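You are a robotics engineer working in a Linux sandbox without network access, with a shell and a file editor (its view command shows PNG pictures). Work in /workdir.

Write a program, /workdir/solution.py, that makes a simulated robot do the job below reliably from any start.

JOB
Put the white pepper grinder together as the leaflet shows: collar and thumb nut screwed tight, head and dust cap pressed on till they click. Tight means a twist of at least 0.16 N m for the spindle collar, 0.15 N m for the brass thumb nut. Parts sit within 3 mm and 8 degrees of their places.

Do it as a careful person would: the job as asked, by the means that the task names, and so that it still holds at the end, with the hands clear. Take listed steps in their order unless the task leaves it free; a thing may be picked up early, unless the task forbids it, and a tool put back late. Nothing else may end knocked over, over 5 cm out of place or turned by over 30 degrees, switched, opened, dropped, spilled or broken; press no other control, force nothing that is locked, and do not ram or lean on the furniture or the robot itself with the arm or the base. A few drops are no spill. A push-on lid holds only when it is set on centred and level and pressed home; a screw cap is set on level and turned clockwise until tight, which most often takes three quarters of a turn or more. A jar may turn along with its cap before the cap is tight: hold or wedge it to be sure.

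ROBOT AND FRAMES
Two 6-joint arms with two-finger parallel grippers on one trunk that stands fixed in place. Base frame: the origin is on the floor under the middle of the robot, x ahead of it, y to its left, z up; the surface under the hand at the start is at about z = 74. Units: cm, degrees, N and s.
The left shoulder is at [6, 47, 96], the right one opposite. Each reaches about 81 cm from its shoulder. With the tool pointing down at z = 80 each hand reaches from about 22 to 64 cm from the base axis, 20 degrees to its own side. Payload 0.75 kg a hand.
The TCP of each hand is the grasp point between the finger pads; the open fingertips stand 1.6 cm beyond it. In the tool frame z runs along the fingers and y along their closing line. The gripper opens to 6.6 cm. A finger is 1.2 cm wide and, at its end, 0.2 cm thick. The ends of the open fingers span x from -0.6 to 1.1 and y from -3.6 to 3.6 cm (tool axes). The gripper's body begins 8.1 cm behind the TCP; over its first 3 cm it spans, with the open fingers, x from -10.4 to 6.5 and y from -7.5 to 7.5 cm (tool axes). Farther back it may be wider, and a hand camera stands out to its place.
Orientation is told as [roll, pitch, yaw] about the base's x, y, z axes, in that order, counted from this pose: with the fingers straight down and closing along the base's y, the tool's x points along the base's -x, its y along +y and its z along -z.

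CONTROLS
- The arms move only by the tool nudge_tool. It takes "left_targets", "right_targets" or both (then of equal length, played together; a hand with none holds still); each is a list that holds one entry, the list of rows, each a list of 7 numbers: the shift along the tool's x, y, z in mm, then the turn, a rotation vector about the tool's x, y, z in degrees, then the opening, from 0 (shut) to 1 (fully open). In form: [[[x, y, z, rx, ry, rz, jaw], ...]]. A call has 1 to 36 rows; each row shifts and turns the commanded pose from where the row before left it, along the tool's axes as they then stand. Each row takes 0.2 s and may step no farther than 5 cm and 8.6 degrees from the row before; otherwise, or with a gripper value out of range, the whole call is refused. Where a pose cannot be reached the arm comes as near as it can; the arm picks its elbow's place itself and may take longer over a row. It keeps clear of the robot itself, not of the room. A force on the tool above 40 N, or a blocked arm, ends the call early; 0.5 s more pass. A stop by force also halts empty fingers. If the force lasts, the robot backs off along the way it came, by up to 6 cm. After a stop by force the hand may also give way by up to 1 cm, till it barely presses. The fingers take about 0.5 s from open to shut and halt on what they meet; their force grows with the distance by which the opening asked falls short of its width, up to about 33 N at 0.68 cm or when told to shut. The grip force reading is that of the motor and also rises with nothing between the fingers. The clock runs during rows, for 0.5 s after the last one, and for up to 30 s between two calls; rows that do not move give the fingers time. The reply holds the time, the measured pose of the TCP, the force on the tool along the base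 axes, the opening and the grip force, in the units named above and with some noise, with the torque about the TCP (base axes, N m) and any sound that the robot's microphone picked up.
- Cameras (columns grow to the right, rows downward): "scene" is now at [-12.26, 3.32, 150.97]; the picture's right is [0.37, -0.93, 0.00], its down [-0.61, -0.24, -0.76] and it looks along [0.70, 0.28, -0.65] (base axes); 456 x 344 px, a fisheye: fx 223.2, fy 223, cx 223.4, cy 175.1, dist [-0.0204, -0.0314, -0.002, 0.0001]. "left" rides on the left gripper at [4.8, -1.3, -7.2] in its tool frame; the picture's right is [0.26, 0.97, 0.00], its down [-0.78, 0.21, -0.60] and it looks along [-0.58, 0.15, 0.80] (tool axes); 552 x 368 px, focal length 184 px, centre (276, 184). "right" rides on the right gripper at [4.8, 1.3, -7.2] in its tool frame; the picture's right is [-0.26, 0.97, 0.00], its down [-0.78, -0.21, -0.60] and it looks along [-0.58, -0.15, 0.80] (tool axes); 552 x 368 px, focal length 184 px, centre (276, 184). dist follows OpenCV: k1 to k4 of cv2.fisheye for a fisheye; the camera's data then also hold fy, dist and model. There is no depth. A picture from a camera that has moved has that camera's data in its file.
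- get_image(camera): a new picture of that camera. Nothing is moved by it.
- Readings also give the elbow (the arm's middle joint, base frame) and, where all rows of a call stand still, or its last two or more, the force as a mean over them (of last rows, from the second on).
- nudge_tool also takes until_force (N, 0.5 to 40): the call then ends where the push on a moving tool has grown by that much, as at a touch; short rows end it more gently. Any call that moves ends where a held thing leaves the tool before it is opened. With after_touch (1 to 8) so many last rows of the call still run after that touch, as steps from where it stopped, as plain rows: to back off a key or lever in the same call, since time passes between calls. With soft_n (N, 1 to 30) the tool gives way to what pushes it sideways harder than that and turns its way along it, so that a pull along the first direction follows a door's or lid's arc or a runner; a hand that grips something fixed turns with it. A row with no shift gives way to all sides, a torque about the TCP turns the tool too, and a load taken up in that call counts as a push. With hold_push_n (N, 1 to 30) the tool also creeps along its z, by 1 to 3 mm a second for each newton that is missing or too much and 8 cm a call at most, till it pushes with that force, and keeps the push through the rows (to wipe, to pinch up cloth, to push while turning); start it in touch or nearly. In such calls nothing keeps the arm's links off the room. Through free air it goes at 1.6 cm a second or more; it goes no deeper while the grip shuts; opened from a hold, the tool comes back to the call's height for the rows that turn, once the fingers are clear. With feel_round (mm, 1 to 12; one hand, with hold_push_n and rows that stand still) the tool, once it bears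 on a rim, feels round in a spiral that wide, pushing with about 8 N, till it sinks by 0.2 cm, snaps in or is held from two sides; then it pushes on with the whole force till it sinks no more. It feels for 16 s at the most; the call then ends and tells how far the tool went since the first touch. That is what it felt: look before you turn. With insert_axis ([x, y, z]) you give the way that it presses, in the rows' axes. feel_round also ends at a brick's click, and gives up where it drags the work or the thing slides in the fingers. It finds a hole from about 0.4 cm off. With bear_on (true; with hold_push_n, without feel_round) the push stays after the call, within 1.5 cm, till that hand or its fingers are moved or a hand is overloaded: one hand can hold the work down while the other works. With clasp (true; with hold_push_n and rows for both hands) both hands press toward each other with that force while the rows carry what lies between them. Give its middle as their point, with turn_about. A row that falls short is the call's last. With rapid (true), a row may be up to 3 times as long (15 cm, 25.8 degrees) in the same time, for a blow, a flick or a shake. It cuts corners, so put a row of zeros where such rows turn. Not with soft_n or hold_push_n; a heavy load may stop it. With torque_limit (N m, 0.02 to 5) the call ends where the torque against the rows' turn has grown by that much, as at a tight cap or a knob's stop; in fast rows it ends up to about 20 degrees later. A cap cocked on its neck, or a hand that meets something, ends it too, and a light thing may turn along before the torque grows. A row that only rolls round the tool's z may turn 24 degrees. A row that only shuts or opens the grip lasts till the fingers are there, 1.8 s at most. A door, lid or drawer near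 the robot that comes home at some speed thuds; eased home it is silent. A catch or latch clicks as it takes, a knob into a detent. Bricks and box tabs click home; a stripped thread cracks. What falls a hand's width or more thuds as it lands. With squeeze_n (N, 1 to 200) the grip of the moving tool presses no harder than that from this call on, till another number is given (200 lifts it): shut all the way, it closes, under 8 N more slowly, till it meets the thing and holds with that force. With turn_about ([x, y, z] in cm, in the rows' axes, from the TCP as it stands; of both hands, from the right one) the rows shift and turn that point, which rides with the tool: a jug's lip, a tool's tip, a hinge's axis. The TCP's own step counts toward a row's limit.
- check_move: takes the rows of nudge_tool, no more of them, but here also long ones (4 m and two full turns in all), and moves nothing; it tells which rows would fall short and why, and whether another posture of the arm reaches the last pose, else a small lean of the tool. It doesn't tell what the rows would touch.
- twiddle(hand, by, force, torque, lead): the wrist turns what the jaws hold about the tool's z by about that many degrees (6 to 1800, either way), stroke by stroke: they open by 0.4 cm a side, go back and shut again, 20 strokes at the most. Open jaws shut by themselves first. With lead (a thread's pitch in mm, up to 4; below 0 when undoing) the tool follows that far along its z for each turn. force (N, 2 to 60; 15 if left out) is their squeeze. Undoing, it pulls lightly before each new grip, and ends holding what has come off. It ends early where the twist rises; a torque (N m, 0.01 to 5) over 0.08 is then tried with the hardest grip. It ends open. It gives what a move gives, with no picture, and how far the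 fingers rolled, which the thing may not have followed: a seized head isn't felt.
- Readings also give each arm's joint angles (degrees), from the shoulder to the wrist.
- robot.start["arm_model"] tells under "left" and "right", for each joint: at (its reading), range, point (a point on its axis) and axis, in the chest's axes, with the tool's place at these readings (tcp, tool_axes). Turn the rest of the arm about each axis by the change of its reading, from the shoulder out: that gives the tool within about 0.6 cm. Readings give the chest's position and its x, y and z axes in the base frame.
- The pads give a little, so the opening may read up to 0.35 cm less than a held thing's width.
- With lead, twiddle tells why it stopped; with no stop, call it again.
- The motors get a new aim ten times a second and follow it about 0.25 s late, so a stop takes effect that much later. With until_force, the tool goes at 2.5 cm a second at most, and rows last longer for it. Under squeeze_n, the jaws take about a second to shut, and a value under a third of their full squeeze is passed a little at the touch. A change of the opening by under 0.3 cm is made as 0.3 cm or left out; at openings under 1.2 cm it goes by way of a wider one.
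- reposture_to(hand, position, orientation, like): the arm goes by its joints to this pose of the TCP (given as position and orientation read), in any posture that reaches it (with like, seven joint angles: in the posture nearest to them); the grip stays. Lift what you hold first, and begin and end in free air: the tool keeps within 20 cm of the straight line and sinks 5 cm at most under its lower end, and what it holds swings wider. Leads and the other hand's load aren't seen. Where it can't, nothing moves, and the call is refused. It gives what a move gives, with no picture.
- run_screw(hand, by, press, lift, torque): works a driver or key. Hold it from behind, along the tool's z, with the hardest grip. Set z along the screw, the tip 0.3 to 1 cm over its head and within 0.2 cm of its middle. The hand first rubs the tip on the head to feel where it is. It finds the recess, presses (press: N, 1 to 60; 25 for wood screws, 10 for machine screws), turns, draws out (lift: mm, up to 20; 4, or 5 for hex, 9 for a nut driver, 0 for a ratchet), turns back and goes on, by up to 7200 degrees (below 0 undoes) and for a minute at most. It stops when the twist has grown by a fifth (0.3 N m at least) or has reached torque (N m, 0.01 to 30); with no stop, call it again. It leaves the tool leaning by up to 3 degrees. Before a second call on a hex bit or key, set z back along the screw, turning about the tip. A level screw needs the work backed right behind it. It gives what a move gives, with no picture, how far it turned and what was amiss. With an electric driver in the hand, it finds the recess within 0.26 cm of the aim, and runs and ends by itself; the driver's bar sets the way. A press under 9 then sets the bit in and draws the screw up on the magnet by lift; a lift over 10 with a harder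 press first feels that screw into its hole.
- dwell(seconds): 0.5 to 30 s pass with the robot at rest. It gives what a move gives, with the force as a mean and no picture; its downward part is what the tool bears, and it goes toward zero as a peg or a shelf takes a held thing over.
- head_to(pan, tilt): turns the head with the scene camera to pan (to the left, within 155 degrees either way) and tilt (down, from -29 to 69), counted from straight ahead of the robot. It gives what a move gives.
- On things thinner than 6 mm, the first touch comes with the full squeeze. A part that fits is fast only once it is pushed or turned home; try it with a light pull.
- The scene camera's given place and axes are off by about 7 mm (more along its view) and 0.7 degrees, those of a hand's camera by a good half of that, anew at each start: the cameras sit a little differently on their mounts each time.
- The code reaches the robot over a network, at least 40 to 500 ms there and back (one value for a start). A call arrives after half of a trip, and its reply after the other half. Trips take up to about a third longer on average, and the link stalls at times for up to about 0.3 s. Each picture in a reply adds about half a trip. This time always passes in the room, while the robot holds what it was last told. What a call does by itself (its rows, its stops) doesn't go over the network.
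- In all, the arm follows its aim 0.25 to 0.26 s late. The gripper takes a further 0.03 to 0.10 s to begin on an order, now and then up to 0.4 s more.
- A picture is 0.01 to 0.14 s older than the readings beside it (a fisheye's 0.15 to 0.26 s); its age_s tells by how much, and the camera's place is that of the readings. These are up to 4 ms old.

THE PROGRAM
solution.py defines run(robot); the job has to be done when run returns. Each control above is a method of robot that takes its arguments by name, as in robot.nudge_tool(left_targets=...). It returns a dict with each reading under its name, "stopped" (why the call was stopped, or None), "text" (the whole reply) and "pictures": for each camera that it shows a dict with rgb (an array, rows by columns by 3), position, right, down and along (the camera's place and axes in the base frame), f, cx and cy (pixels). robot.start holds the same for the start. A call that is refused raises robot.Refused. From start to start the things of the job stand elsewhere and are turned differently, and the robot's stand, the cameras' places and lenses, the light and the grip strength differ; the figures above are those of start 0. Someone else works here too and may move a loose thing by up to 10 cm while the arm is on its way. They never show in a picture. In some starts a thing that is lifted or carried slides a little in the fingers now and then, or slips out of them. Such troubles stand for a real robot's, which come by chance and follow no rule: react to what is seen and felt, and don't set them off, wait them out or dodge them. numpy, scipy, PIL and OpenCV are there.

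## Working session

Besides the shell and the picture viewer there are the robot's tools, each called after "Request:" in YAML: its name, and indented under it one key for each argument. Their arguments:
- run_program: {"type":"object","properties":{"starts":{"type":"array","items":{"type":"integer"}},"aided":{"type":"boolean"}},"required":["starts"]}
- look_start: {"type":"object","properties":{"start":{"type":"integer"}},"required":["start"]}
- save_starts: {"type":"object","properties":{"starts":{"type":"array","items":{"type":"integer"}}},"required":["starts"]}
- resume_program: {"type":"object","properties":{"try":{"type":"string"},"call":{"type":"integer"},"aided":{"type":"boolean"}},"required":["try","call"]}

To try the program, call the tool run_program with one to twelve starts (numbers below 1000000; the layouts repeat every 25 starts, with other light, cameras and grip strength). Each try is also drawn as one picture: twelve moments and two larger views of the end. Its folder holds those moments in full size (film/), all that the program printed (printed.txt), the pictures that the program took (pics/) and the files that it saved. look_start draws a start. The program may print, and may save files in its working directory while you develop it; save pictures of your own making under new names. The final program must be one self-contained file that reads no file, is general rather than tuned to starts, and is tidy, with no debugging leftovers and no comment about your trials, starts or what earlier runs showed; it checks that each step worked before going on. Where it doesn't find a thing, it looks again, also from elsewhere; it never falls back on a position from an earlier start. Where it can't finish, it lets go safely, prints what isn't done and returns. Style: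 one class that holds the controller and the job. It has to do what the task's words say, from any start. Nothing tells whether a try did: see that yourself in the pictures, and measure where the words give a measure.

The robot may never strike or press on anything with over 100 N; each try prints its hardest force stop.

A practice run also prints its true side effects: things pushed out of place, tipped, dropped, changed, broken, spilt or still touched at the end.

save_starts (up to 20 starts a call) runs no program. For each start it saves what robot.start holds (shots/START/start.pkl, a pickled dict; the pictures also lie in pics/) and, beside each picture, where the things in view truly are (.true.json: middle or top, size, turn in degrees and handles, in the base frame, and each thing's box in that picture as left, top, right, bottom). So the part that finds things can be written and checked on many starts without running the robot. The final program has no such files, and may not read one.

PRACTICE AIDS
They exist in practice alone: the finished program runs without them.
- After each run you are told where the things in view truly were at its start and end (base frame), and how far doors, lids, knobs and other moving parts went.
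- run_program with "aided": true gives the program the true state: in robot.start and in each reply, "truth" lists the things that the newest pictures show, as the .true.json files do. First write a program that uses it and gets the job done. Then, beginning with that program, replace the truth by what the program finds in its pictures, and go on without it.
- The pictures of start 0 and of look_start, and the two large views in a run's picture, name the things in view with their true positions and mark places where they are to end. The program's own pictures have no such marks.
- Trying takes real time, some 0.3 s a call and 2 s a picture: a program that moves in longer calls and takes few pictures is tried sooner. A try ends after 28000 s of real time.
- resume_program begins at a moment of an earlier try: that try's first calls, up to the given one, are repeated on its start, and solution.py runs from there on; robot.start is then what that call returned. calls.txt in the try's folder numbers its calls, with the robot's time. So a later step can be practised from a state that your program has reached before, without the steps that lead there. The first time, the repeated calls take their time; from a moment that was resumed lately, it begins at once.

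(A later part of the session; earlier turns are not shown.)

```bash
cd /workdir; ls; ls runs | tail -20; wc -l dev/p*.py; cat dev/p0.py
```

```text
dev
pics
runs
shots
solution.py
start0
028_start105
028_start106
028_start107
028_start108
028_start109
028_start110
028_start111
029_start102
030_start108
030_start109
030_start110
030_start125
030_start126
030_start127
030_start128
030_start129
030_start130
030_start131
030_start132
030_start137
   60 dev/p0.py
  338 dev/p1.py
  384 dev/p2.py
  304 dev/p3.py
  326 dev/p4.py
 1412 total
# Each part is a body of revolution: its outline (radius, height), the corners of the
# outline that show as rings, and the corners at which a side that shows begins.
SHAPES = {
    "jar": dict(patch=(2.5, 5.5), outline=[(0, 0.42), (2.17, 0.42), (2.24, 7.7), (0, 7.7)], rings=[1, 2], sides=[1], grain=0.13),
    "collar": dict(patch=(2.5, 1.5), outline=[(0, 0), (2.5, 0), (2.51, 1.92), (2.0, 1.98), (2.03, 2.63), (1.12, 2.72), (1.16, 2.97),
                            (0.27, 3.0), (0.27, 6.7), (0, 6.7)], rings=[1, 2, 4, 6, 8], sides=[1, 3, 7]),
    "spring": dict(patch=(0.65, 0.5), outline=[(0.5, 0.02), (0.62, 0.02), (0.62, 0.95), (0.5, 0.95)], rings=[1, 2], sides=[1], grain=0.06),
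    "cone": dict(patch=(1.1, 1.0), outline=[(0.3, 0), (0.85, 0), (1.1, 1.6), (0.3, 1.6)], rings=[1, 2, 3], sides=[1]),
    "ring": dict(patch=(1.75, 1.1), outline=[(1.2, 0), (1.75, 0), (1.75, 2.2), (1.28, 2.2)], rings=[0, 1, 2, 3], sides=[1]),
    "head": dict(patch=(2.5, 1.9), outline=[(2.1, 0), (2.48, 0), (2.52, 2.52), (2.24, 2.6), (2.2, 3.57), (1.31, 3.6), (1.31, 3.2), (2.0, 3.2)],
                 rings=[1, 2, 4, 5], sides=[1, 3]),
    "nut": dict(patch=(1.2, 0.8), outline=[(0, 0.03), (1.22, 0.03), (1.23, 1.08), (0.9, 1.52), (0, 1.52)], rings=[1, 2, 3], sides=[1]),
    "cap": dict(patch=(2.6, 1.8), outline=[(0, 0), (2.6, 0), (2.6, 3.02), (0, 3.02)], rings=[1, 2], sides=[1]),
}

# The finger on the tool's +y side, with y counted from its inner face.
FINGER_HULL = [(0.92, 0.0, 1.62), (-0.15, -0.03, 1.58), (0.92, 0.2, 1.65), (-0.15, 0.25, 1.6),
               (2.1, 0.53, -3.9), (2.15, 2.9, -3.9), (-2.2, 0.5, -4.0), (-2.2, 3.0, -4.0),
               (2.1, 0.8, -8.0), (2.1, 3.2, -8.0), (-3.0, 0.8, -8.0), (-3.0, 3.2, -8.0)]
FINGER_EDGES = [((0.9, 0.02, 1.55), (-0.067, 0.002, 1.482), 5),
                ((-0.067, 0.002, 1.482), (-2.066, 0.546, -4.0), 20),
                ((0.863, 0.154, 1.6), (1.611, 1.683, -2.0), 14)]

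# Boxes that enclose the hand, in tool axes; the fingers' y counts from their inner face.
FINGER_BOXES = [((-0.6, 0, 0), (1.1, 0.9, 1.6)), ((-1.4, 0, -2), (1.8, 1.9, 0)), ((-3, 0, -8.1), (3.8, 3.2, -2))]
BODY_BOXES = [((-3.5, -7.5, -13), (3.8, 7.5, -8.1)), ((-10.4, -2.5, -14), (0, 2.5, -8.1)), ((0, -3.2, -11), (6.5, 3.2, -6.2))]

# Width at the grip, height of the fingertips over the part's foot, and how far
# behind the tips the part's axis crosses the pads.
GRIPS = {"jar": (5.0, 4.6, 1.2), "collar": (5.0, 0.4, 0.6), "spring": (1.3, 0.2, 0.4), "cone": (2.2, 0.5, 0.6),
         "ring": (3.5, 0.6, 0.6), "head": (5.0, 0.8, 0.7), "nut": (2.4, 0.25, 0.4), "cap": (5.2, 1.1, 0.7)}
LEANS = (20, 25, 30, 12, 38, 0, 46)
JAR_LEANS = (45, 52, 40, 60, 68, 76)

# Heights of a part's foot over the jar's: where it comes to rest by itself, and where it is home.
HEIGHTS = {"collar": (9.1, 8.28), "spring": (11.33, 11.33), "cone": (12.38, 12.38), "ring": (11.08, 11.08),
           "head": (10.8, 10.28), "nut": (14.58, 13.98), "cap": (13.1, 12.88)}
# Heights of the edges that a part's foot has to pass on its way down.
ENTRIES = {"collar": [9.75], "spring": [15.0], "cone": [15.0], "ring": [15.0],
           "head": [15.0, 10.95], "nut": [15.0], "cap": [15.55, 13.9]}
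# Opening of the fingers that press a snap fit home from above.
SNAP_FITS = {"head": 3.3, "cap": 2.6}
# Degrees of one stroke of the wrist, and of all strokes at the most.
THREADS = {"collar": (140, 1300), "nut": (290, 3400)}
SPINDLE_TOP = 15.0
PAD_MIDDLE = 0.35
FINGERTIP = 1.6
WORK_SPOT = np.array([33.0, 0.0, TABLE])
ROBOT_FRONT = np.mgrid[17.5:18, -60:60:1.5, 76:85:2].reshape(3, -1).T
PLAN = np.moveaxis(np.mgrid[19:76:0.3, -60:60:0.3], 0, -1)

SEARCH_ORDER = ("head", "nut", "collar", "jar", "ring", "cone", "cap", "spring")
SEARCH_PLACES = [(55, 24), (54, 4), (60, 34), (40, 18), (30, 6), (66, 12), (27, 24), (42, 38), (62, 50), (26, 44)]
LEAST_SCORE = {"jar": 0.16, "spring": 0.22}
LEAST_QUALITY = {"jar": 0.13, "collar": 0.25, "spring": 0.26}
# How far a part on the stack may seem off in height, and tilted.
SLACK = {"spring": (0.7, 18), "cone": (0.35, 8), "ring": (0.35, 6), "head": (0.3, 3.5)}
SLIDE = np.array([0.15, 0.02, 0.15, 0.7, 3.0, 0])
FIRM_TWIST = 0.27
LEAST_TWIST = 0.17
```

```bash
cd /workdir; cat dev/p1.py; cat dev/build.py; cat dev/hook.py
```

```text
"""Assembles the pepper grinder: jar, collar, spring, cone, ring, head, nut, cap.

Units are cm, degrees, N and N m. Frames are 4 x 4 matrices. The arms' readings
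are a few degrees off, so one Kalman filter holds the calibration of both arms and
cameras together with the places of all parts; it is fed with the edges that the
hand cameras see.
"""
import cv2
import numpy as np
from scipy.spatial import ConvexHull
from scipy.spatial.transform import Rotation

HANDS = ("left", "right")
SIDE = {"left": 1, "right": -1}
OTHER = {"left": "right", "right": "left"}
JOINTS = [0, 1, 3, 4, 5, 6]
RAD = np.pi / 180
TOOL_DOWN = np.diag([-1.0, 1.0, -1.0])
FULL_OPENING = 6.6
TABLE = 74.0
TRAY_FLOOR = 74.4
TRAY_RIM = 75.4

# Standard deviations of each arm's calibration terms before anything is seen.
CALIBRATION = {
    "base": [0.6, 0.6, 0.6, 0.4, 0.4, 0.4],
    "joint": [0.5, 0.5, 0.5, 2.5, 2.5, 2.5],
    "sag": [0.4, 0.4, 0.6],
    "local": [0.08, 0.08, 0.08, 0.2, 0.2, 0.2],
    "mount": [0.5, 0.5, 0.5, 0.45, 0.45, 0.45],
}
CAMERA_PLACE = np.array([4.83, -1.28, -7.25])
CAMERA_AXES = np.array([[0.2565, 0.9666, 0], [-0.7757, 0.206, -0.5966], [-0.5767, 0.1528, 0.8025]])

# A joint rests at its aim + middle -/+ half, by the way it came.
PLAY_MIDDLE = [0, 1.4, 0.35, 0, 0.1, 0]
PLAY_HALF = [0.12, 1.22, 0.47, 0.15, 0.25, 0.12]
STIFFNESS = np.array([0.6, 3.0, 2.6, 0.15, 0.45, 0.15])  # N m a degree

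#@SHAPES

class Trouble(Exception):
    """A step has not worked."""


def turn(vector):
    """Rotation matrix of a rotation vector in degrees."""
    return cv2.Rodrigues(np.asarray(vector, float) * RAD)[0]


def turn_vector(matrix):
    return Rotation.from_matrix(matrix).as_rotvec(degrees=True)


def frame(position=(0, 0, 0), axes=np.eye(3)):
    matrix = np.eye(4)
    matrix[:3, :3], matrix[:3, 3] = axes, position
    return matrix


def small_motion(six):
    return frame(six[:3], turn(six[3:]))


def inverse(matrix):
    return frame(-matrix[:3, :3].T @ matrix[:3, 3], matrix[:3, :3].T)


def carry(matrix, points):
    return np.asarray(points) @ matrix[:3, :3].T + matrix[:3, 3]


def shifted(matrix, shift):
    return frame(shift) @ matrix


def twists(matrix):
    """World twists of unit shifts along, and turns about, the axes of a frame."""
    axes = matrix[:3, :3]
    moments = np.cross(matrix[:3, 3], axes.T).T
    return np.block([[axes, moments * RAD], [np.zeros((3, 3)), axes * RAD]])


def leaning(position, yaw, lean):
    """Tool frame whose fingers lean from straight down toward the heading yaw."""
    return frame(position, turn([0, 0, yaw]) @ turn([0, -lean, 0]) @ TOOL_DOWN)


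def unit(vectors):
    return vectors / (np.linalg.norm(vectors, axis=-1, keepdims=True) + 1e-9)


def ramp(values, low, high):
    return np.clip((values - low) / (high - low), 0, 1)


def circle(radius, height, count):
    angles = np.linspace(0, 2 * np.pi, count, endpoint=False)
    return np.c_[radius * np.cos(angles), radius * np.sin(angles), np.full(count, height)]


def project(view, points):
    """Pixels of points in the camera's frame, and which of them lie in the picture."""
    pixels = points[..., :2] / points[..., 2:].clip(0.1) * view["f"] + view["centre"]
    inside = (pixels > 4) & (pixels < np.array(view["rgb"].shape[1::-1]) - 5)
    return pixels, inside.all(-1) & (points[..., 2] > 1)


def sample(image, pixels):
    grid = np.asarray(pixels, np.float32).reshape(len(pixels), -1, 2)
    values = cv2.remap(image, grid, None, cv2.INTER_LINEAR, borderMode=cv2.BORDER_REPLICATE)
    return values.reshape(pixels.shape[:-1] + image.shape[2:])


class GrinderAssembly:
    def __init__(self, robot):
        self.robot = robot
        self.reading = start = robot.start
        self.slots, spread = {}, []
        for key, values in ([((h, k), v) for h in HANDS for k, v in CALIBRATION.items()]
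                            + [(name, [0] * 6) for name in SHAPES]):
            self.slots[key] = slice(len(spread), len(spread) + len(values))
            spread += values
        self.state = np.zeros(len(spread))
        self.cov = np.diag(np.square(spread))
        self.model = {h: self.read_model(h) for h in HANDS}
        self.joints = {h: self.read_joints(h, self.read_pose(h)) for h in HANDS}
        self.aim = {h: self.read_pose(h) for h in HANDS}
        self.opening = {h: start[h + "_grip_width"] for h in HANDS}
        self.play = {h: np.array([PLAY_MIDDLE, PLAY_HALF]) for h in HANDS}
        self.lens, self.camera_bias = {}, {}
        for hand in HANDS:
            mirror = np.array([1, SIDE[hand], 1])
            axes = CAMERA_AXES * mirror * np.array([[SIDE[hand]], [1], [1]])
            self.lens[hand] = frame(CAMERA_PLACE * mirror, Rotation.from_matrix(axes.T).as_matrix())
            self.camera_bias[hand] = (start["pictures"][hand]["position"]
                                      - (self.read_pose(hand) @ self.lens[hand])[:3, 3])
        self.seen_at = dict(self.joints)
        self.parent, self.anchor, self.lost = {}, {}, set()
        self.white, self.rims = {}, np.zeros(PLAN.shape[:2], bool)
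        self.finger = ConvexHull(FINGER_HULL).equations
        self.solid = {}
        for name, shape in SHAPES.items():
            corners = [(r if r else -1, z + 0.5) for r, z in shape["outline"]]
            solid = cv2.fillPoly(np.zeros((550, 150), np.uint8), [np.int32(np.round(np.multiply(corners, 50)))], 1)
            self.solid[name] = cv2.erode(solid, np.ones((3, 3), np.uint8))
        self.sounds, self.done = [], []

    # ------------------------------------------------------------ kinematics

    def read_model(self, hand):
        model = self.reading["arm_model"][hand]
        chest = frame(self.reading["chest position"], np.transpose(self.reading["chest axes"]))
        axes = Rotation.from_matrix(np.transpose(model["tool_axes"])).as_matrix()
        return {"at": np.array(model["at"])[JOINTS],
                "range": np.array(model["range"])[JOINTS],
                "point": carry(chest, model["point"])[JOINTS],
                "axis": unit(np.array(model["axis"])[JOINTS] @ chest[:3, :3].T),
                "tool": chest @ frame(model["tcp"], axes)}

    def read_pose(self, hand):
        axes = Rotation.from_euler("xyz", self.reading[hand + "_orientation"], degrees=True)
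        return frame(self.reading[hand + "_position"], axes.as_matrix() @ TOOL_DOWN)

    def read_joints(self, hand, pose):
        """The joint readings, refined with the more finely read pose."""
        return self.joints_for(hand, pose, np.array(self.reading[hand + "_joint angles"])[JOINTS])

    def chain(self, hand, joints, base=np.eye(4)):
        """Tool frame of the nominal arm and the world twists of its joints."""
        model, link = self.model[hand], base
        axes, points = [], []
        for axis, point, angle in zip(model["axis"], model["point"], joints - model["at"]):
            axes.append(link[:3, :3] @ axis)
            points.append(carry(link, point))
            rotation = turn(axis * angle)
            link = link @ frame(point - rotation @ point, rotation)
        return link @ model["tool"], np.hstack([np.cross(points, axes), axes]).T * RAD

    def joints_for(self, hand, pose, joints):
        """Joint angles near the given ones at which the arm reads this pose."""
        for _ in range(4):
            tool, jacobian = self.chain(hand, joints)
            jacobian[:3] += np.cross(jacobian[3:].T, tool[:3, 3]).T
            jacobian[3:] *= 20
            miss = np.r_[pose[:3, 3] - tool[:3, 3], 20 * RAD * turn_vector(pose[:3, :3] @ tool[:3, :3].T)]
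            joints = joints + np.linalg.solve(jacobian.T @ jacobian + 2e-3 * np.eye(6), jacobian.T @ miss)
        return joints

    def term(self, *key):
        return self.state[self.slots[key]]

    def calibrated(self, hand, joints):
        """True tool frame, its twists per joint and its twists per term of the state."""
        shoulder = frame(self.model[hand]["point"][1])
        base = shoulder @ small_motion(self.term(hand, "base")) @ inverse(shoulder)
        pitches = np.array([joints[1], joints[1] + joints[2] - 90, joints[1] + joints[2] + joints[4] - 90])
        loads = np.array([np.sin(pitches[0] * RAD), np.cos(pitches[1] * RAD), np.cos(pitches[2] * RAD)])
        bent = joints + self.term(hand, "joint")
        bent[[1, 2, 4]] += loads * self.term(hand, "sag")
        tool, per_joint = self.chain(hand, bent, base)
        tool = tool @ small_motion(self.term(hand, "local"))
        per_term = np.zeros((6, len(self.state)))
        per_term[:, self.slots[hand, "base"]] = twists(shoulder)
        per_term[:, self.slots[hand, "joint"]] = per_joint
        per_term[:, self.slots[hand, "sag"]] = per_joint[:, [1, 2, 4]] * loads
        per_term[:, self.slots[hand, "local"]] = twists(tool)
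        return tool, per_joint, per_term

    def tool(self, hand):
        return self.calibrated(hand, self.joints[hand])[0]

    def solve(self, hand, pose, joints, offset=np.eye(4)):
        """Joint angles that bring tool @ offset to the pose, or None.

        Near a straight wrist the heading gives way, so that the forearm does not spin.
        """
        low, high = self.model[hand]["range"].T + [[4], [-4]]
        weights = np.array([1, 1, 1, 20, 20, 2])
        for _ in range(40):
            tool, jacobian, _ = self.calibrated(hand, joints)
            place = tool @ offset
            jacobian[:3] += np.cross(jacobian[3:].T, place[:3, 3]).T
            miss = np.r_[pose[:3, 3] - place[:3, 3], RAD * turn_vector(pose[:3, :3] @ place[:3, :3].T)]
            calm = RAD * np.exp(-(joints[4] / 18) ** 2)
            rows = np.vstack([jacobian * weights[:, None], calm * np.eye(6)[3]])
            miss = np.r_[miss * weights, -calm * joints[3]]
            step = np.linalg.solve(rows.T @ rows + 2e-5 * np.eye(6), rows.T @ miss)
            largest = np.abs(step).max()
            joints = np.clip(joints + step * 15 / max(15, largest), low, high)
            if largest < 0.01:
                break
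        return joints if np.abs(miss[:5]).max() < 0.05 else None

    def heading(self, hand, point):
        """Direction from the shoulder to a point."""
        x, y = np.asarray(point)[:2] - self.model[hand]["point"][1][:2]
        return np.arctan2(y, x) / RAD

    # ---------------------------------------------------------------- motion

    def call(self, control, **arguments):
        self.reading = getattr(self.robot, control)(**arguments)
        for hand in HANDS:
            self.joints[hand] = self.read_joints(hand, self.read_pose(hand))
        self.sounds += [line for line in self.reading["text"].splitlines() if line.startswith("heard")]
        return self.reading

    def send(self, hand, aims, settle=2, **options):
        """Leads the commanded pose through the aims; tells whether it was stopped on the way."""
        rows, jaw = [], float(np.clip(self.opening[hand] / FULL_OPENING, 0, 1))
        for aim in aims:
            step = inverse(self.aim[hand]) @ aim
            vector = turn_vector(step[:3, :3])
            count = int(max(np.linalg.norm(step[:3, 3]) / 4.5, np.linalg.norm(vector) / 8)) + 1
            for i in range(count):
                shift = turn(-vector * i / count) @ step[:3, 3] * 10
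                rows.append((np.r_[shift, vector] / count).tolist() + [jaw])
            self.aim[hand] = aim
        rows += [[0, 0, 0, 0, 0, 0, jaw]] * settle
        for first in range(0, len(rows), 36):
            reply = self.call("nudge_tool", **{hand + "_targets": [rows[first:first + 36]]}, **options)
            if reply["stopped"]:
                self.aim[hand] = self.read_pose(hand)
                break
            if "out of reach" in reply["text"]:
                self.sync(hand)
                break
        self.check_grip(hand)
        return bool(reply["stopped"]) or "out of reach" in reply["text"]

    def reposture(self, hand, pose, joints):
        """Goes by the joints to a commanded pose; tells whether the robot agreed to."""
        angles = Rotation.from_matrix(pose[:3, :3] @ TOOL_DOWN).as_euler("xyz", degrees=True)
        try:
            self.call("reposture_to", hand=hand, position=pose[:3, 3].tolist(), orientation=angles.tolist(),
                      like=np.insert(joints, 2, 0).tolist())
        except self.robot.Refused:
            return False
        self.aim[hand] = self.read_pose(hand) if self.reading["stopped"] else pose
        return True

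    def sync(self, hand):
        """Makes the commanded pose the one that is read."""
        self.aim[hand] = self.read_pose(hand)
        self.reposture(hand, self.aim[hand], self.joints[hand])

    def path(self, hand, pose, step, offset):
        """Joint angles along the straight way from here to the pose."""
        joints = self.joints[hand]
        here = self.tool(hand) @ offset
        shift, vector = pose[:3, 3] - here[:3, 3], turn_vector(pose[:3, :3] @ here[:3, :3].T)
        count = int(max(np.linalg.norm(shift) / step, np.linalg.norm(vector) / 6)) + 1
        path = []
        for share in np.arange(1, count + 1) / count:
            between = frame(here[:3, 3] + share * shift, turn(share * vector) @ here[:3, :3])
            joints = self.solve(hand, between, joints, offset)
            if joints is None:
                raise Trouble(f"the {hand} hand cannot reach {np.round(pose[:3, 3])}")
            path.append(joints)
        return path

    def follow(self, hand, path, learn=True, **options):
        """Follows a joint path, aiming each joint ahead by its play."""
        middle, half = self.play[hand]
        held = self.joints[hand]
        aimed = self.joints_for(hand, self.aim[hand], held)
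        aims, travel = [], np.zeros(6)
        for joints in path:
            moves = np.abs(joints - held) > 0.03
            way = np.sign(joints - held)
            travel = np.where(moves, np.where(way * travel > 0, travel, 0) + joints - held, travel)
            aimed = np.where(moves, joints - middle + way * half, aimed)
            held = np.where(moves, joints, held)
            aims.append(self.chain(hand, aimed)[0])
        stopped = self.send(hand, aims, **options)
        if learn and not stopped:
            miss = np.clip(self.joints[hand] - held, -1, 1) * (travel != 0)
            middle += 0.45 * miss
            half -= 0.04 * miss * np.sign(travel)
        return stopped

    def move(self, hand, pose, step=2.0, within=None, offset=np.eye(4)):
        """Moves tool @ offset straight to the pose through free air, correcting until within reach."""
        for _ in range(4):
            stopped = self.follow(hand, self.path(hand, pose, step, offset))
            miss = np.linalg.norm((self.tool(hand) @ offset - pose)[:3, 3])
            if stopped:
                step = min(step, 0.7)
            elif within is None or miss < within:
                return
        if miss > 1:
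            raise Trouble(f"the {hand} hand does not get to {np.round(pose[:3, 3])}")

    def set_opening(self, hand, width, **options):
        self.opening[hand] = width
        self.send(hand, [], settle=3, **options)
        return self.reading[hand + "_grip_width"]
import sys,os
D='/workdir/dev/'
rd=lambda n: open(D+n+'.py').read()
core=rd('p1').replace('#@SHAPES\n',rd('p0')+'\n')+''.join(rd(p) for p in ('p2','p3','p4') if os.path.exists(D+p+'.py'))
open(D+'core.py','w').write(core)
if len(sys.argv)>1:
    open('/workdir/solution.py','w').write(core+(rd('tail') if sys.argv[1]=='final' else rd('hook')+''.join(rd(a) for a in sys.argv[1:])))

import pickle, time
np.set_printoptions(precision=2, suppress=True, linewidth=200)
class Logged:
    def __init__(s, robot):
        s.r = robot; s.start = robot.start; s.Refused = robot.Refused; s.log = [('start', {}, robot.start)]; s.truth = {}; s.note(robot.start)
    def note(s, o):
        for t in o.get('truth') or []: s.truth[t['name']] = t
    def __getattr__(s, n):
        def f(**k):
            o = getattr(s.r, n)(**k); s.log.append((n, k, o)); s.note(o); return o
        return f
    def save(s):
        pickle.dump(s.log, open('log.pkl', 'wb'))
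NAMES={'spindle collar':'collar','ring burr':'ring','cone burr':'cone','coil spring':'spring','grinder head':'head','brass thumb nut':'nut','dust cap':'cap','white pepper jar':'jar'}
class Dev(GrinderAssembly):
    pics=0; base=0
    def true(s,n):
        for k,t in s.robot.truth.items():
            if NAMES.get(k)==n: return np.r_[t['centre'][:2],t['foot_top_z'][0]],t['tilt'],t['yaw'],t['foot_top_z'][1]
    def picture(s,hand):
        s.view=super().picture(hand); s.view['fits']={}; return s.view
    def measure(s,view,name,pose=None,spread=None):
        f=super().measure(view,name,pose,spread)
        if f and pose is None: view['fits'][name]=f
        return f
    def look(s,hand,seek=()):
        f=super().look(hand,seek); s.shot(s.view)
        s.log('look',hand,'v%d'%(s.pics-1),' '.join('%s%s %.2f/%.0f'%('' if f.get(n) else '!',n,x['quality'],x['surprise']) for n,x in s.view['fits'].items())); return f
    def spot(s,view,name):
        o=super().spot(view,name); t=s.true(name); s.log('spot',name,'%.2f'%o[0],o[1] is not None and o[1][:3,3],t and t[:2]); return o
    def log(s,*a):
        with open('trace.txt','a') as f: print('c%d'%s.ncall(),*a,file=f)
    def rel(s,n):
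        a,b=s.true(n),s.true('jar')
        return (a[0]-b[0],a[1],'jar',b[0],b[1]) if a and b else None
    def call(s,control,**k):
        o=super().call(control,**k); e=s.extra()
        if e or o['stopped']: s.log('EVENT',control,[x for x in k if x.endswith('targets')],e,o['left_force'],o['right_force'])
        return o
    def attempt(s,step,*a):
        o=super().attempt(step,*a)
        if not o: s.log('TROUBLE in',step.__name__,a); print('  at c%d'%s.ncall())
        return o
    def fit(s,n):
        s.check(n+str(s.ncall()),False); s.log('=== FIT',n); super().fit(n); s.log('=== DONE',n,s.rel(n))
    def take(s,h,n):
        o=super().take(h,n); t=s.true(n); s.log('take',h,n,o,s.reading[h+'_grip_width'],s.reading[h+'_grip_force'],s.pose(n)[:3,3],t and t[:2]); return o
    def choose_grip(s,*a):
        o=super().choose_grip(*a); s.log('grip',a[:2],np.array(o[:2])); return o
    def align(s,h,n,z):
        super().align(h,n,z); s.log('aligned',n,s.in_stack(n),s.rel(n))
    def lower(s,h,n,foot):
        o=super().lower(h,n,foot); s.log('lower',n,'to %.2f'%(foot[2]-74),s.in_stack(n),s.reading[h+'_force']); return o
    def push_home(s,h,n):
        c=len(s.robot.log); super().push_home(h,n); F=[o[h+'_force'] for m,k,o in s.robot.log[c:] if m=='nudge_tool']
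        s.log('push',n,s.clicked(),F); s.note('%s:%s%.0f'%(n,'snap' if s.clicked() else 'NOSNAP',max(f[2] for f in F)))
    def sits(s,h,n,*z):
        o=None
        try: o=super().sits(h,n,*z); return o
        finally: s.log('sits',n,o,z,s.in_stack(n),'tilt %.0f'%(np.arccos(min(1,s.pose(n)[2,2]))/RAD),s.rel(n))
    def note(s,t): s.__dict__.setdefault('notes',[]).append(t)
    def tighten(s,h,n,idle,room):
        c=len(s.robot.log); p=super().tighten(h,n,idle,room)
        s.log('tighten',n,'idle %.2f peak %.2f'%(idle,p),[(o[h+'_torque'][2],o[OTHER[h]+'_torque'][2],o[h+'_grip_width']) for _,_,o in s.robot.log[c:]]); s.note('%s:%.2f'%(n,p)); return p
    def screwing_frame(s,h,n,*a):
        a1,b=s.true(n),s.true('jar'); s.log('stroke',n,s.in_stack(n),s.rel(n),a1 and b and (a1[2]-b[2]+180)%360-180); return super().screwing_frame(h,n,*a)
    def shot(s,v):
        sc=2; im=cv2.resize(np.clip(v['rgb'],0,255).astype('u1')[...,::-1],None,fx=sc,fy=sc,interpolation=cv2.INTER_CUBIC)
        for n in s.known():
            if np.linalg.norm(s.relation(v['hand'],n)[0][:3,3])>36: continue
            X,_=s.edges(v,n,s.pose(n))
            if len(X):
                for u in (project(v,carry(s.relation(v['hand'],n)[0],X))[0]+.5)*sc: im[int(u[1]),int(u[0])]=(0,255,255)
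        im=im[::-1,::-1].copy()
        txt='%d %s c%d '%(s.pics,v['hand'],s.ncall())+' '.join('%s %.2f/%.0f'%(n,f['quality'],f['surprise']) for n,f in v.get('fits',{}).items())
        cv2.putText(im,txt,(160,190),0,.55,(0,255,0),1); cv2.imwrite('v%03d.jpg'%s.pics,im,[cv2.IMWRITE_JPEG_QUALITY,93]); s.pics+=1
    def ncall(s): return s.base+len(s.robot.log)-1
    def check(s,tag,say=True):
        d={k:v for k,v in s.__dict__.items() if k not in('robot','view')}; d['base']=s.ncall()
        pickle.dump((d,s.robot.truth),open('ck_%s.pkl'%tag,'wb'))
        if say: print('CK',tag,s.ncall())
    @staticmethod
    def restore(r,path):
        g=Dev.__new__(Dev); d,t=pickle.load(open('/workdir/runs/'+path,'rb')); g.__dict__.update(d); g.robot=r; g.finger=ConvexHull(FINGER_HULL).equations; g.__dict__.setdefault('rims',np.zeros(PLAN.shape[:2],bool)); g.lens=g.__dict__.pop('mount',None) or g.lens; r.truth={**t,**r.truth}; return g
    def report(s,tag,*names):
        o=s.reading; out=[tag,'c%d v%d'%(s.ncall(),s.pics-1)]
        for n in names:
            P=s.pose(n); t=s.true(n); out.append('%s est %s tilt %s true %s %s yaw %s'%(n,P[:3,3],np.round(P[:2,2]/RAD,1),t[0],t[1],t[2]) if t else n+' ?')
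        print(*out)
    def state_line(s,h):
        o=s.reading; print('  ',h[0],'tcp',s.tool(h)[:3,3],'F',o[h+'_force'],'T',o[h+'_torque'],'w',o[h+'_grip_width'],o[h+'_grip_force'],'stop',o['stopped'],s.extra())
    def extra(s):
        return [l for l in s.reading['text'].split('\n') if not l.startswith(('stops so far','left_','right_','time:','chest','head pan','left joints','right joints'))]
```

```bash
cd /workdir; cat dev/p2.py
```

```text
    # -------------------------------------------------------------- estimates

    def thing(self, name):
        """Frame of a part or of a tool, and its twists per term of the state."""
        if name in HANDS:
            tool, _, per_term = self.calibrated(name, self.joints[name])
            return tool, per_term
        if self.parent[name]:
            base, per_term = self.thing(self.parent[name])
        else:
            base, per_term = np.eye(4), np.zeros((6, len(self.state)))
        pose = base @ self.anchor[name] @ small_motion(self.state[self.slots[name]])
        per_term[:, self.slots[name]] = twists(pose)
        return pose, per_term

    def pose(self, name):
        return self.thing(name)[0]

    def root(self, name):
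        """The part that a part is mounted on, or that part itself."""
        return self.root(self.parent[name]) if self.parent[name] in SHAPES else name

    def known(self):
        return [name for name in self.parent if self.root(name) not in self.lost]

    def held(self, hand):
        return next((name for name in self.parent if self.parent[name] == hand), None)

    def camera(self, hand):
        tool, per_term = self.thing(hand)
        mount = self.lens[hand]
        lens = tool @ frame(mount[:3, 3]) @ small_motion(self.term(hand, "mount"))
        per_term[:, self.slots[hand, "mount"]] = twists(lens)
        return lens @ frame(axes=mount[:3, :3]), per_term

    def assume(self, name, pose, spread, parent=None):
        """Begins the estimate of a part anew, fixed to the world, a tool or another part."""
        self.anchor[name] = inverse(self.pose(parent)) @ pose if parent else pose
        self.parent[name] = parent
        self.lost.discard(name)
        slot = self.slots[name]
        self.state[slot], self.cov[slot], self.cov[:, slot] = 0, 0, 0
        self.cov[slot, slot] = np.diag(np.square(spread))

    def stand(self, name, spread=0.3):
        """Takes a part as standing on the table, near where it was thought to be."""
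        self.assume(name, frame([*self.pose(name)[:2, 3], TABLE]), [spread, spread, 0.02, 0.1, 0.1, 0])

    def loosen(self, name, spread):
        slot = self.slots[name]
        self.cov[slot, slot] += np.diag(np.square(spread))

    def age(self, hand):
        """Lets the local part of the calibration fade with the way that the arm has gone."""
        way = np.linalg.norm((self.joints[hand] - self.seen_at[hand]) * [1, 1, 0.7, 0.5, 0.5, 0.3])
        kept = np.exp(-way / 25)
        slot = self.slots[hand, "local"]
        self.state[slot] *= kept
        self.cov[slot] *= kept
        self.cov[:, slot] *= kept
        self.cov[slot, slot] += np.diag(np.square(CALIBRATION["local"])) * (1 - kept ** 2)
        self.seen_at[hand] = self.joints[hand]

    # ---------------------------------------------------------------- seeing

    def picture(self, hand):
        shot = self.robot.get_image(camera=hand)["pictures"][hand]
        axes = Rotation.from_matrix(np.transpose([shot["right"], shot["down"], shot["along"]])).as_matrix()
        read = frame(shot["position"] - self.camera_bias[hand], axes) @ inverse(self.lens[hand])
        self.joints[hand] = self.joints_for(hand, read, self.joints[hand])
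        for each in HANDS:
            self.age(each)
        view = {"hand": hand, "f": shot["f"], "centre": np.array([shot["cx"], shot["cy"]]) - 0.5,
                "rgb": np.asarray(shot["rgb"], np.float32), "blurred": {}}
        view["rgb"] = view["rgb"] * (128 / self.table_colour(view))
        soft = self.blurred(view, 0.8)
        yellow = (soft[..., :2].min(2) - soft[..., 2]) / (soft.max(2) + 15)
        view["corns"] = dict(view, rgb=500 * yellow.clip(0.03, 0.22)[..., None], blurred={})
        return view

    def table_colour(self, view):
        """Colour of the bare table in this camera, by which its pictures are balanced."""
        hand = view["hand"]
        camera = self.camera(hand)[0]
        points = np.mgrid[20:72:1.0, -45:45:1.0, TABLE:TABLE + 1].reshape(3, -1).T
        pixels, seen = project(view, carry(inverse(camera), points))
        seen[seen] = ~self.behind_fingers(points[seen], camera[:3, 3])
        if seen.sum() > 50:
            colours = sample(view["rgb"], pixels[seen])
            grey = (colours.min(1) > 0.66 * colours.max(1)) & (colours[:, 1] > 0.5 * np.percentile(colours[:, 1], 90))
            if grey.sum() > 300 or hand not in self.white:
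                self.white[hand] = np.median(colours[grey], axis=0)
        return self.white.get(hand, np.full(3, 128, np.float32))

    def blurred(self, view, sigma):
        sigma = round(sigma * 2.5) / 2.5
        if sigma not in view["blurred"]:
            view["blurred"][sigma] = cv2.GaussianBlur(view["rgb"], (0, 0), sigma).reshape(view["rgb"].shape)
        return view["blurred"][sigma]

    def behind_fingers(self, points, eye):
        hidden = np.zeros(len(points), bool)
        for hand in HANDS:
            to_tool = inverse(self.tool(hand))
            gap = np.array([0, self.reading[hand + "_grip_width"] / 2, 0])
            for mirror in ([1, 1, 1], [1, -1, 1]):
                near = self.finger[:, :3] @ (carry(to_tool, eye) * mirror - gap) + self.finger[:, 3]
                far = (carry(to_tool, points) * mirror - gap) @ self.finger[:, :3].T + self.finger[:, 3]
                crossing = near / (near - far + 1e-12)
                enter = np.where(far < near, crossing, 0).max(1).clip(0)
                leave = np.where(far > near, crossing, 1).min(1).clip(None, 1)
                hidden |= enter < leave
        return hidden

    def behind_part(self, name, pose, points, eye, or_before=False):
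        """Which points a part at this pose hides from the eye."""
        points, eye = carry(inverse(pose), points), carry(inverse(pose), eye)
        radius, height = np.max(SHAPES[name]["outline"], axis=0)
        reach, rays = np.hypot(radius, height / 2), unit(eye - points)
        along = (([0, 0, height / 2] - points) * rays).sum(1)
        steps = along[:, None] + np.arange(-reach, reach, 0.06)
        trace = points[:, None] + rays[:, None] * steps[..., None]
        cells = np.stack([np.hypot(trace[..., 0], trace[..., 1]), trace[..., 2] + 0.5], -1) * 50
        solid = cv2.remap(self.solid[name], cells.astype(np.float32), None, cv2.INTER_NEAREST)
        return ((solid > 0) & ((steps > 0.04) | or_before)).any(1)

    def visible(self, view, name, pose, points, outline_only=False):
        """Which points of a part, given in its own frame, the camera can see."""
        camera = self.camera(view["hand"])[0]
        points = carry(pose, points)
        seen = project(view, carry(inverse(camera), points))[1]
        seen &= ~self.behind_fingers(points, camera[:3, 3])
        for other in {name, *self.known()}:
            if seen.any():
                place = pose if other == name else self.pose(other)
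                seen[seen] = ~self.behind_part(other, place, points[seen], camera[:3, 3], outline_only and other == name)
        return seen

    def edges(self, view, name, pose):
        """Points and tangents of a part's visible edges, in its own frame."""
        shape = SHAPES[name]
        outline = np.array(shape["outline"], float)
        eye = carry(inverse(pose), self.camera(view["hand"])[0][:3, 3])
        per_cm = view["f"] / np.linalg.norm(eye) / 3
        points, tangents = [], []
        for radius, height in outline[shape["rings"]]:
            points.append(circle(radius, height, int(np.clip(2 * np.pi * radius * per_cm, 12, 64))))
            tangents.append(unit(np.cross([0, 0, 1], points[-1])))
        for corner in shape["sides"]:
            (radius, height), (widening, rise) = outline[corner], outline[corner + 1] - outline[corner]
            cosine = (radius + widening / rise * (eye[2] - height)) / np.hypot(*eye[:2])
            if abs(cosine) < 0.95:
                count = int(np.clip(rise * per_cm * np.hypot(*eye[:2]) / np.linalg.norm(eye), 2, 14))
                for angle in np.arctan2(eye[1], eye[0]) + np.arccos(cosine) * np.array([-1, 1]):
                    outward = np.array([np.cos(angle), np.sin(angle), 0])
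                    side = outward * widening + [0, 0, rise]
                    points.append(outward * radius + [0, 0, height] + np.outer((np.arange(count) + 0.5) / count, side))
                    tangents.append(np.tile(unit(side), (count, 1)))
        points, tangents = np.vstack(points), np.vstack(tangents)
        seen = self.visible(view, name, pose, points, outline_only=name == "jar")
        return points[seen], tangents[seen]

    def edge_geometry(self, view, relative, points, tangents):
        """Pixels and normals of edge points, and their shift per small motion of the thing."""
        local = carry(relative, points)
        pixels = project(view, local)[0]
        along = unit(project(view, local + 0.01 * tangents @ relative[:3, :3].T)[0] - pixels)
        normals = np.c_[-along[:, 1], along[:, 0]]
        slope = np.c_[normals, -(normals * local[:, :2]).sum(1) / local[:, 2]] * view["f"] / local[:, 2:]
        slope = slope @ relative[:3, :3]
        return pixels, normals, np.c_[slope, np.cross(points, slope) * RAD]

    def edge_offsets(self, view, pixels, normals, window, sigma):
        """Distance along each normal to the likeliest edge in the picture, and its weight."""
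        steps = np.arange(-window - 1, window + 1.01, 0.5)
        lines = pixels[:, None] + normals[:, None] * steps[:, None]
        beside = 2 * sigma * np.c_[normals[:, 1], -normals[:, 0]][:, None]
        profile = sum(sample(self.blurred(view, sigma), lines + k * beside) for k in (-1, 0, 1)) / 3
        contrast = np.linalg.norm(profile[:, 2:] - profile[:, :-2], axis=2) * sigma / 0.8
        before, here, after, steps = contrast[:, :-2], contrast[:, 1:-1], contrast[:, 2:], steps[2:-2]
        merit = ((here >= after) & (here > before)) * np.minimum(here, 25) * np.exp(-(steps / window) ** 2)
        best = np.arange(len(pixels)), merit.argmax(1)
        refine = (before - after)[best] / ((before - 2 * here + after)[best] - 1e-9)
        offsets = steps[best[1]] + 0.25 * refine.clip(-1, 1)
        weights = (merit[best] > 2) * np.minimum(here[best] / 12, 1) / (1 + (4 * offsets / window) ** 2)
        return offsets, weights

    def best_match(self, view, relative, points, tangents, cov, sigma):
        """Searches the poses that the covariance allows for the one whose edges show best."""
        image = self.blurred(view, max(sigma, 1.2))
        normals = self.edge_geometry(view, relative, points, tangents)[1]
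        values, vectors = np.linalg.eigh(cov)
        root = vectors * np.sqrt(values.clip(0))
        random = np.random.default_rng(0)
        draws = np.vstack([np.zeros(6), 1.4 * random.standard_normal((1500, 6))])
        for scatter in (0.45, 0.25, 0.12, 0):
            motions = draws @ root.T
            moved = points + motions[:, None, :3] + np.cross(motions[:, None, 3:] * RAD, points)
            pixels = project(view, carry(relative, moved))[0]
            contrast = np.linalg.norm(sample(image, pixels + normals) - sample(image, pixels - normals), axis=2)
            merit = (contrast / (contrast + 14)).mean(1) - 0.004 * (draws ** 2).sum(1)
            elite = draws[np.argsort(-merit)[:12]]
            draws = np.vstack([elite, np.repeat(elite, 30, 0) + scatter * random.standard_normal((360, 6))])
        return root @ elite[0]

    def refine(self, view, relative, edges_at, motion, cov, sigma):
        """Fits a thing's small motion to the edges; gives it, its information and the fit's quality."""
        for window in (4, 3, 3, 2, 2):
            if window != 3:
                points, tangents = edges_at(motion)
            if len(points) < 10:
                return motion, np.zeros((6, 6)), np.zeros(6), 0
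            pixels, normals, slope = self.edge_geometry(view, relative @ small_motion(motion), points, tangents)
            offsets, weights = self.edge_offsets(view, pixels, normals, window * max(1, sigma / 1.4), sigma)
            information = slope.T @ (slope * weights[:, None]) / sigma ** 2
            pull = slope.T @ (offsets * weights) / sigma ** 2 + information @ motion
            motion = cov @ np.linalg.solve(np.eye(6) + information @ cov, pull)
        return motion, information, pull, weights.mean()

    def relation(self, hand, name):
        """A thing's frame in a camera's, and its small motion per term of the state."""
        (pose, thing_terms), (camera, camera_terms) = self.thing(name), self.camera(hand)
        return inverse(camera) @ pose, np.linalg.solve(twists(pose), thing_terms - camera_terms)

    def absorb(self, per_term, information, pull, floor):
        """Kalman update by a measured small motion, known no better than the floor allows."""
        spread = per_term @ self.cov @ per_term.T + np.diag(np.square(floor))
        gain = self.cov @ per_term.T @ np.linalg.inv(np.eye(6) + information @ spread)
        self.state += gain @ pull
        self.cov -= gain @ information @ per_term @ self.cov
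        self.cov = (self.cov + self.cov.T) / 2

    def calibrate_mount(self, view):
        """Finds the camera's place on the hand from the outline of the open fingers."""
        hand, points, tangents, inside = view["hand"], [], [], []
        gap = np.array([0, self.reading[hand + "_grip_width"] / 2, 0])
        for mirror in ([1, 1, 1], [1, -1, 1]):
            for first, last, count in FINGER_EDGES:
                side = np.subtract(last, first)
                points.append((first + gap + np.outer((np.arange(count) + 0.7) / (count + 0.4), side)) * mirror)
                tangents.append(np.tile(unit(side) * mirror, (count, 1)))
                inside.append(np.tile((gap + [0, 0.3, 0]) * mirror, (count, 1)))
        points, tangents, inside = np.vstack(points), np.vstack(tangents), np.vstack(inside)
        relative = self.relation(hand, hand)[0]
        pixels, normals, _ = self.edge_geometry(view, relative, points, tangents)
        normals *= np.sign(((pixels - project(view, carry(relative, inside))[0]) * normals).sum(1))[:, None]
        brightness, shift = np.log(self.blurred(view, 0.8).mean(2) + 10), np.zeros(3)
        for step, count, width in ((0.12, 13, 2.5), (0.04, 4, 1.5)):
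            shifts = shift + step * np.mgrid[(slice(-count, count + 1),) * 3].reshape(3, -1).T
            pixels = project(view, carry(relative, points + shifts[:, None]))[0]
            contrast = sample(brightness, pixels + width * normals) - sample(brightness, pixels - width * normals)
            shift = shifts[contrast.clip(-0.2, 0.5).mean(1).argmax()]
        self.term(hand, "mount")[:3] -= shift
        relative, per_term = self.relation(hand, hand)
        _, information, pull, quality = self.refine(view, relative, lambda motion: (points, tangents), np.zeros(6),
                                                    per_term @ self.cov @ per_term.T, 0.8)
        self.absorb(per_term, information, pull, [0.01, 0.01, 0.02, 0.2, 0.2, 0.2])
        return quality

    def measure(self, view, name, pose=None, spread=None):
        """Fits a part's edges near its estimate, or near a given pose; None if too little of it can show."""
        view = view["corns"] if name == "jar" else view
        if pose is None:
            pose, (relative, per_term) = self.pose(name), self.relation(view["hand"], name)
        else:
            relative, per_term = inverse(self.camera(view["hand"])[0]) @ pose, None
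        cov = per_term @ self.cov @ per_term.T if spread is None else np.diag(np.square(spread))
        points, tangents = self.edges(view, name, pose)
        if len(points) < (30 if self.parent.get(name) == OTHER[view["hand"]] else 14):
            return None
        distance = np.linalg.norm(relative[:3, 3])
        sigma = max(0.8, SHAPES[name].get("grain", 0) * view["f"] / distance)
        floor = np.array([0.002 * distance] * 3 + [0.7, 0.7, 0]) * sigma / 0.8
        cov = cov + np.diag(floor ** 2)
        motion = self.best_match(view, relative, points, tangents, cov, sigma)
        motion, information, pull, quality = self.refine(
            view, relative, lambda motion: self.edges(view, name, pose @ small_motion(motion)), motion, cov, sigma)
        return {"quality": quality, "surprise": motion @ np.linalg.solve(cov + 1e-9 * np.eye(6), motion),
                "pose": pose @ small_motion(motion), "update": (per_term, information, pull, floor)}

    # -------------------------------------------------------------- searching

    def trays(self, view):
        """Mask of the teal and the purple tray, with all that stands on them."""
        if "trays" not in view:
            soft = self.blurred(view, 1.2)
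            red, green, blue = np.moveaxis(soft / (soft.max(2, keepdims=True) + 25), 2, 0)
            view["trays"] = np.zeros(red.shape, np.uint8)
            for coloured in (np.minimum(green, blue) - red > 0.17, (blue - green > 0.15) & (red - green > 0.04)):
                coloured = cv2.morphologyEx(np.uint8(coloured), cv2.MORPH_OPEN, np.ones((3, 3)))
                patches = cv2.findContours(coloured, cv2.RETR_EXTERNAL, cv2.CHAIN_APPROX_SIMPLE)[0]
                patches = [patch for patch in patches if cv2.contourArea(patch) > 250]
                if patches:
                    cv2.fillConvexPoly(view["trays"], cv2.convexHull(np.vstack(patches)), 1)
        return view["trays"]

    def plan_view(self, view, image, height):
        """A level grid over the table, an image's values on it, and where the camera sees it."""
        camera = self.camera(view["hand"])[0]
        grid = np.dstack([PLAN, np.full(PLAN.shape[:2], height)])
        pixels, seen = project(view, carry(inverse(camera), grid))
        seen &= np.linalg.norm(grid - camera[:3, 3], axis=2) < 42
        seen[seen] = ~self.behind_fingers(grid[seen], camera[:3, 3])
        return grid, sample(image, pixels) * seen, seen

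    def map_rims(self, view):
        """Notes where the trays' rims run, as far as the picture shows it."""
        _, low, seen_low = self.plan_view(view, self.trays(view), TABLE + 0.5)
        _, high, seen_high = self.plan_view(view, self.trays(view), TRAY_RIM)
        seen = cv2.erode(np.uint8(seen_low & seen_high), np.ones((9, 9))) > 0
        inside = low & high
        self.rims[seen] = (inside > cv2.erode(inside, np.ones((5, 5))))[seen]

    def likeness(self, view, name):
        """How much each pixel has the colour of a part."""
        soft = self.blurred(view, 0.8)
        bright = soft.max(2) + 15
        if name == "head":
            return ramp((soft[..., 0] - soft[..., 1:].max(2)) / bright, 0.15, 0.35)
        if name in ("nut", "jar"):
            yellow = (soft[..., :2].min(2) - soft[..., 2]) / bright
            return ramp(yellow, 0.15, 0.35) if name == "nut" else ramp(yellow, 0.06, 0.15)
        grey = 1 - ramp(np.ptp(soft, axis=2) / bright, 0.15, 0.3)
        if name == "collar":
            return grey * (1 - ramp(bright, 60, 85))
        trays = self.trays(view)
        table = grey * (1 - trays) * (abs(bright - 143) < 50)
        ground = (cv2.blur(bright * table, (61, 61)) + 1.43) / (cv2.blur(table, (61, 61)) + 0.01)
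        unlike = ramp(abs(bright / ground - 1), 0.07, 0.18) * (1 - cv2.dilate(trays, np.ones((5, 5))) * (bright < ground) * 0.7)
        return np.float32(grey * np.maximum(unlike, cv2.erode(trays, np.ones((5, 5)))))

    def blobs(self, view, name, likeness):
        """Places on the table where the picture has a patch of a part's colour and size."""
        radius, middle = SHAPES[name]["patch"]
        camera = self.camera(view["hand"])[0]
        grid, plan, seen = self.plan_view(view, likeness, TRAY_FLOOR + middle)
        plan = cv2.GaussianBlur(plan, (0, 0), radius / 0.45) - cv2.GaussianBlur(plan, (0, 0), radius / 0.2)
        peaks = (plan == cv2.dilate(plan, np.ones((7, 7)))) & (plan > 0.1) & seen
        places = grid[peaks][np.argsort(-plan[peaks])]
        for other in self.known():
            if other != name and len(places):
                pose = self.pose(other)
                apart = np.linalg.norm(places[:, :2] - pose[:2, 3], axis=1) > SHAPES[other]["patch"][0] + radius / 2
                places = places[(apart | (pose[2, 3] > 79)) & ~self.behind_part(other, pose, places, camera[:3, 3])]
        return places[:5]

    def colour_match(self, view, name, pose, likeness):
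        """By how much a part's surface has more of its colour than the ground around it, if both show."""
        camera = self.camera(view["hand"])[0]
        outline = np.array(SHAPES[name]["outline"], float)
        shares = np.array([[0.25], [0.75]])
        faces = np.vstack([a + shares * (b - a) for a, b in zip(outline, np.roll(outline, -1, 0)) if a[0] + b[0] > 0.6])
        inside = np.vstack([circle(radius, height, int(6 + 6 * radius)) for radius, height in faces])
        middle = carry(pose, [0, 0, outline[:, 1].max() / 2])
        around = middle * [1, 1, 0] + circle(SHAPES[name]["patch"][0] + 0.9, TRAY_FLOOR, 24)
        everything = np.vstack([carry(pose, inside)[::4], around])
        free = project(view, carry(inverse(camera), everything))[1] & ~self.behind_fingers(everything, camera[:3, 3])
        values = []
        for points in (inside, carry(inverse(pose), around)):
            points = carry(pose, points[self.visible(view, name, pose, points)])
            if len(points) < 6:
                return 0
            values.append(sample(likeness, project(view, carry(inverse(camera), points))[0]))
        return (values[0].mean() - np.sqrt(np.mean(values[1] ** 2))) * ramp(free.mean(), 0.6, 0.95)

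    def support(self, view, place):
        """Height of the ground under a place."""
        pixels = project(view, carry(inverse(self.camera(view["hand"])[0]), [[*place[:2], TRAY_RIM - 0.5]]))[0]
        return TRAY_FLOOR if sample(self.trays(view), pixels).all() else TABLE

    def spot(self, view, name):
        """The best pose for a part anywhere in a picture, and its score."""
        likeness = self.likeness(view, name)
        best = 0, None
        for place in self.blobs(view, name, likeness):
            ground = TABLE if name == "jar" else self.support(view, place)
            slack = 0.2 + 0.2 * SHAPES[name]["patch"][0]
            fit = self.measure(view, name, frame([*place[:2], ground]), [slack, slack, 0.05, 0.5, 0.5, 0])
            if fit:
                score = fit["quality"] * self.colour_match(view, name, fit["pose"], likeness)
                if score > best[0]:
                    best = score, frame([*fit["pose"][:2, 3], ground])
        return best
```

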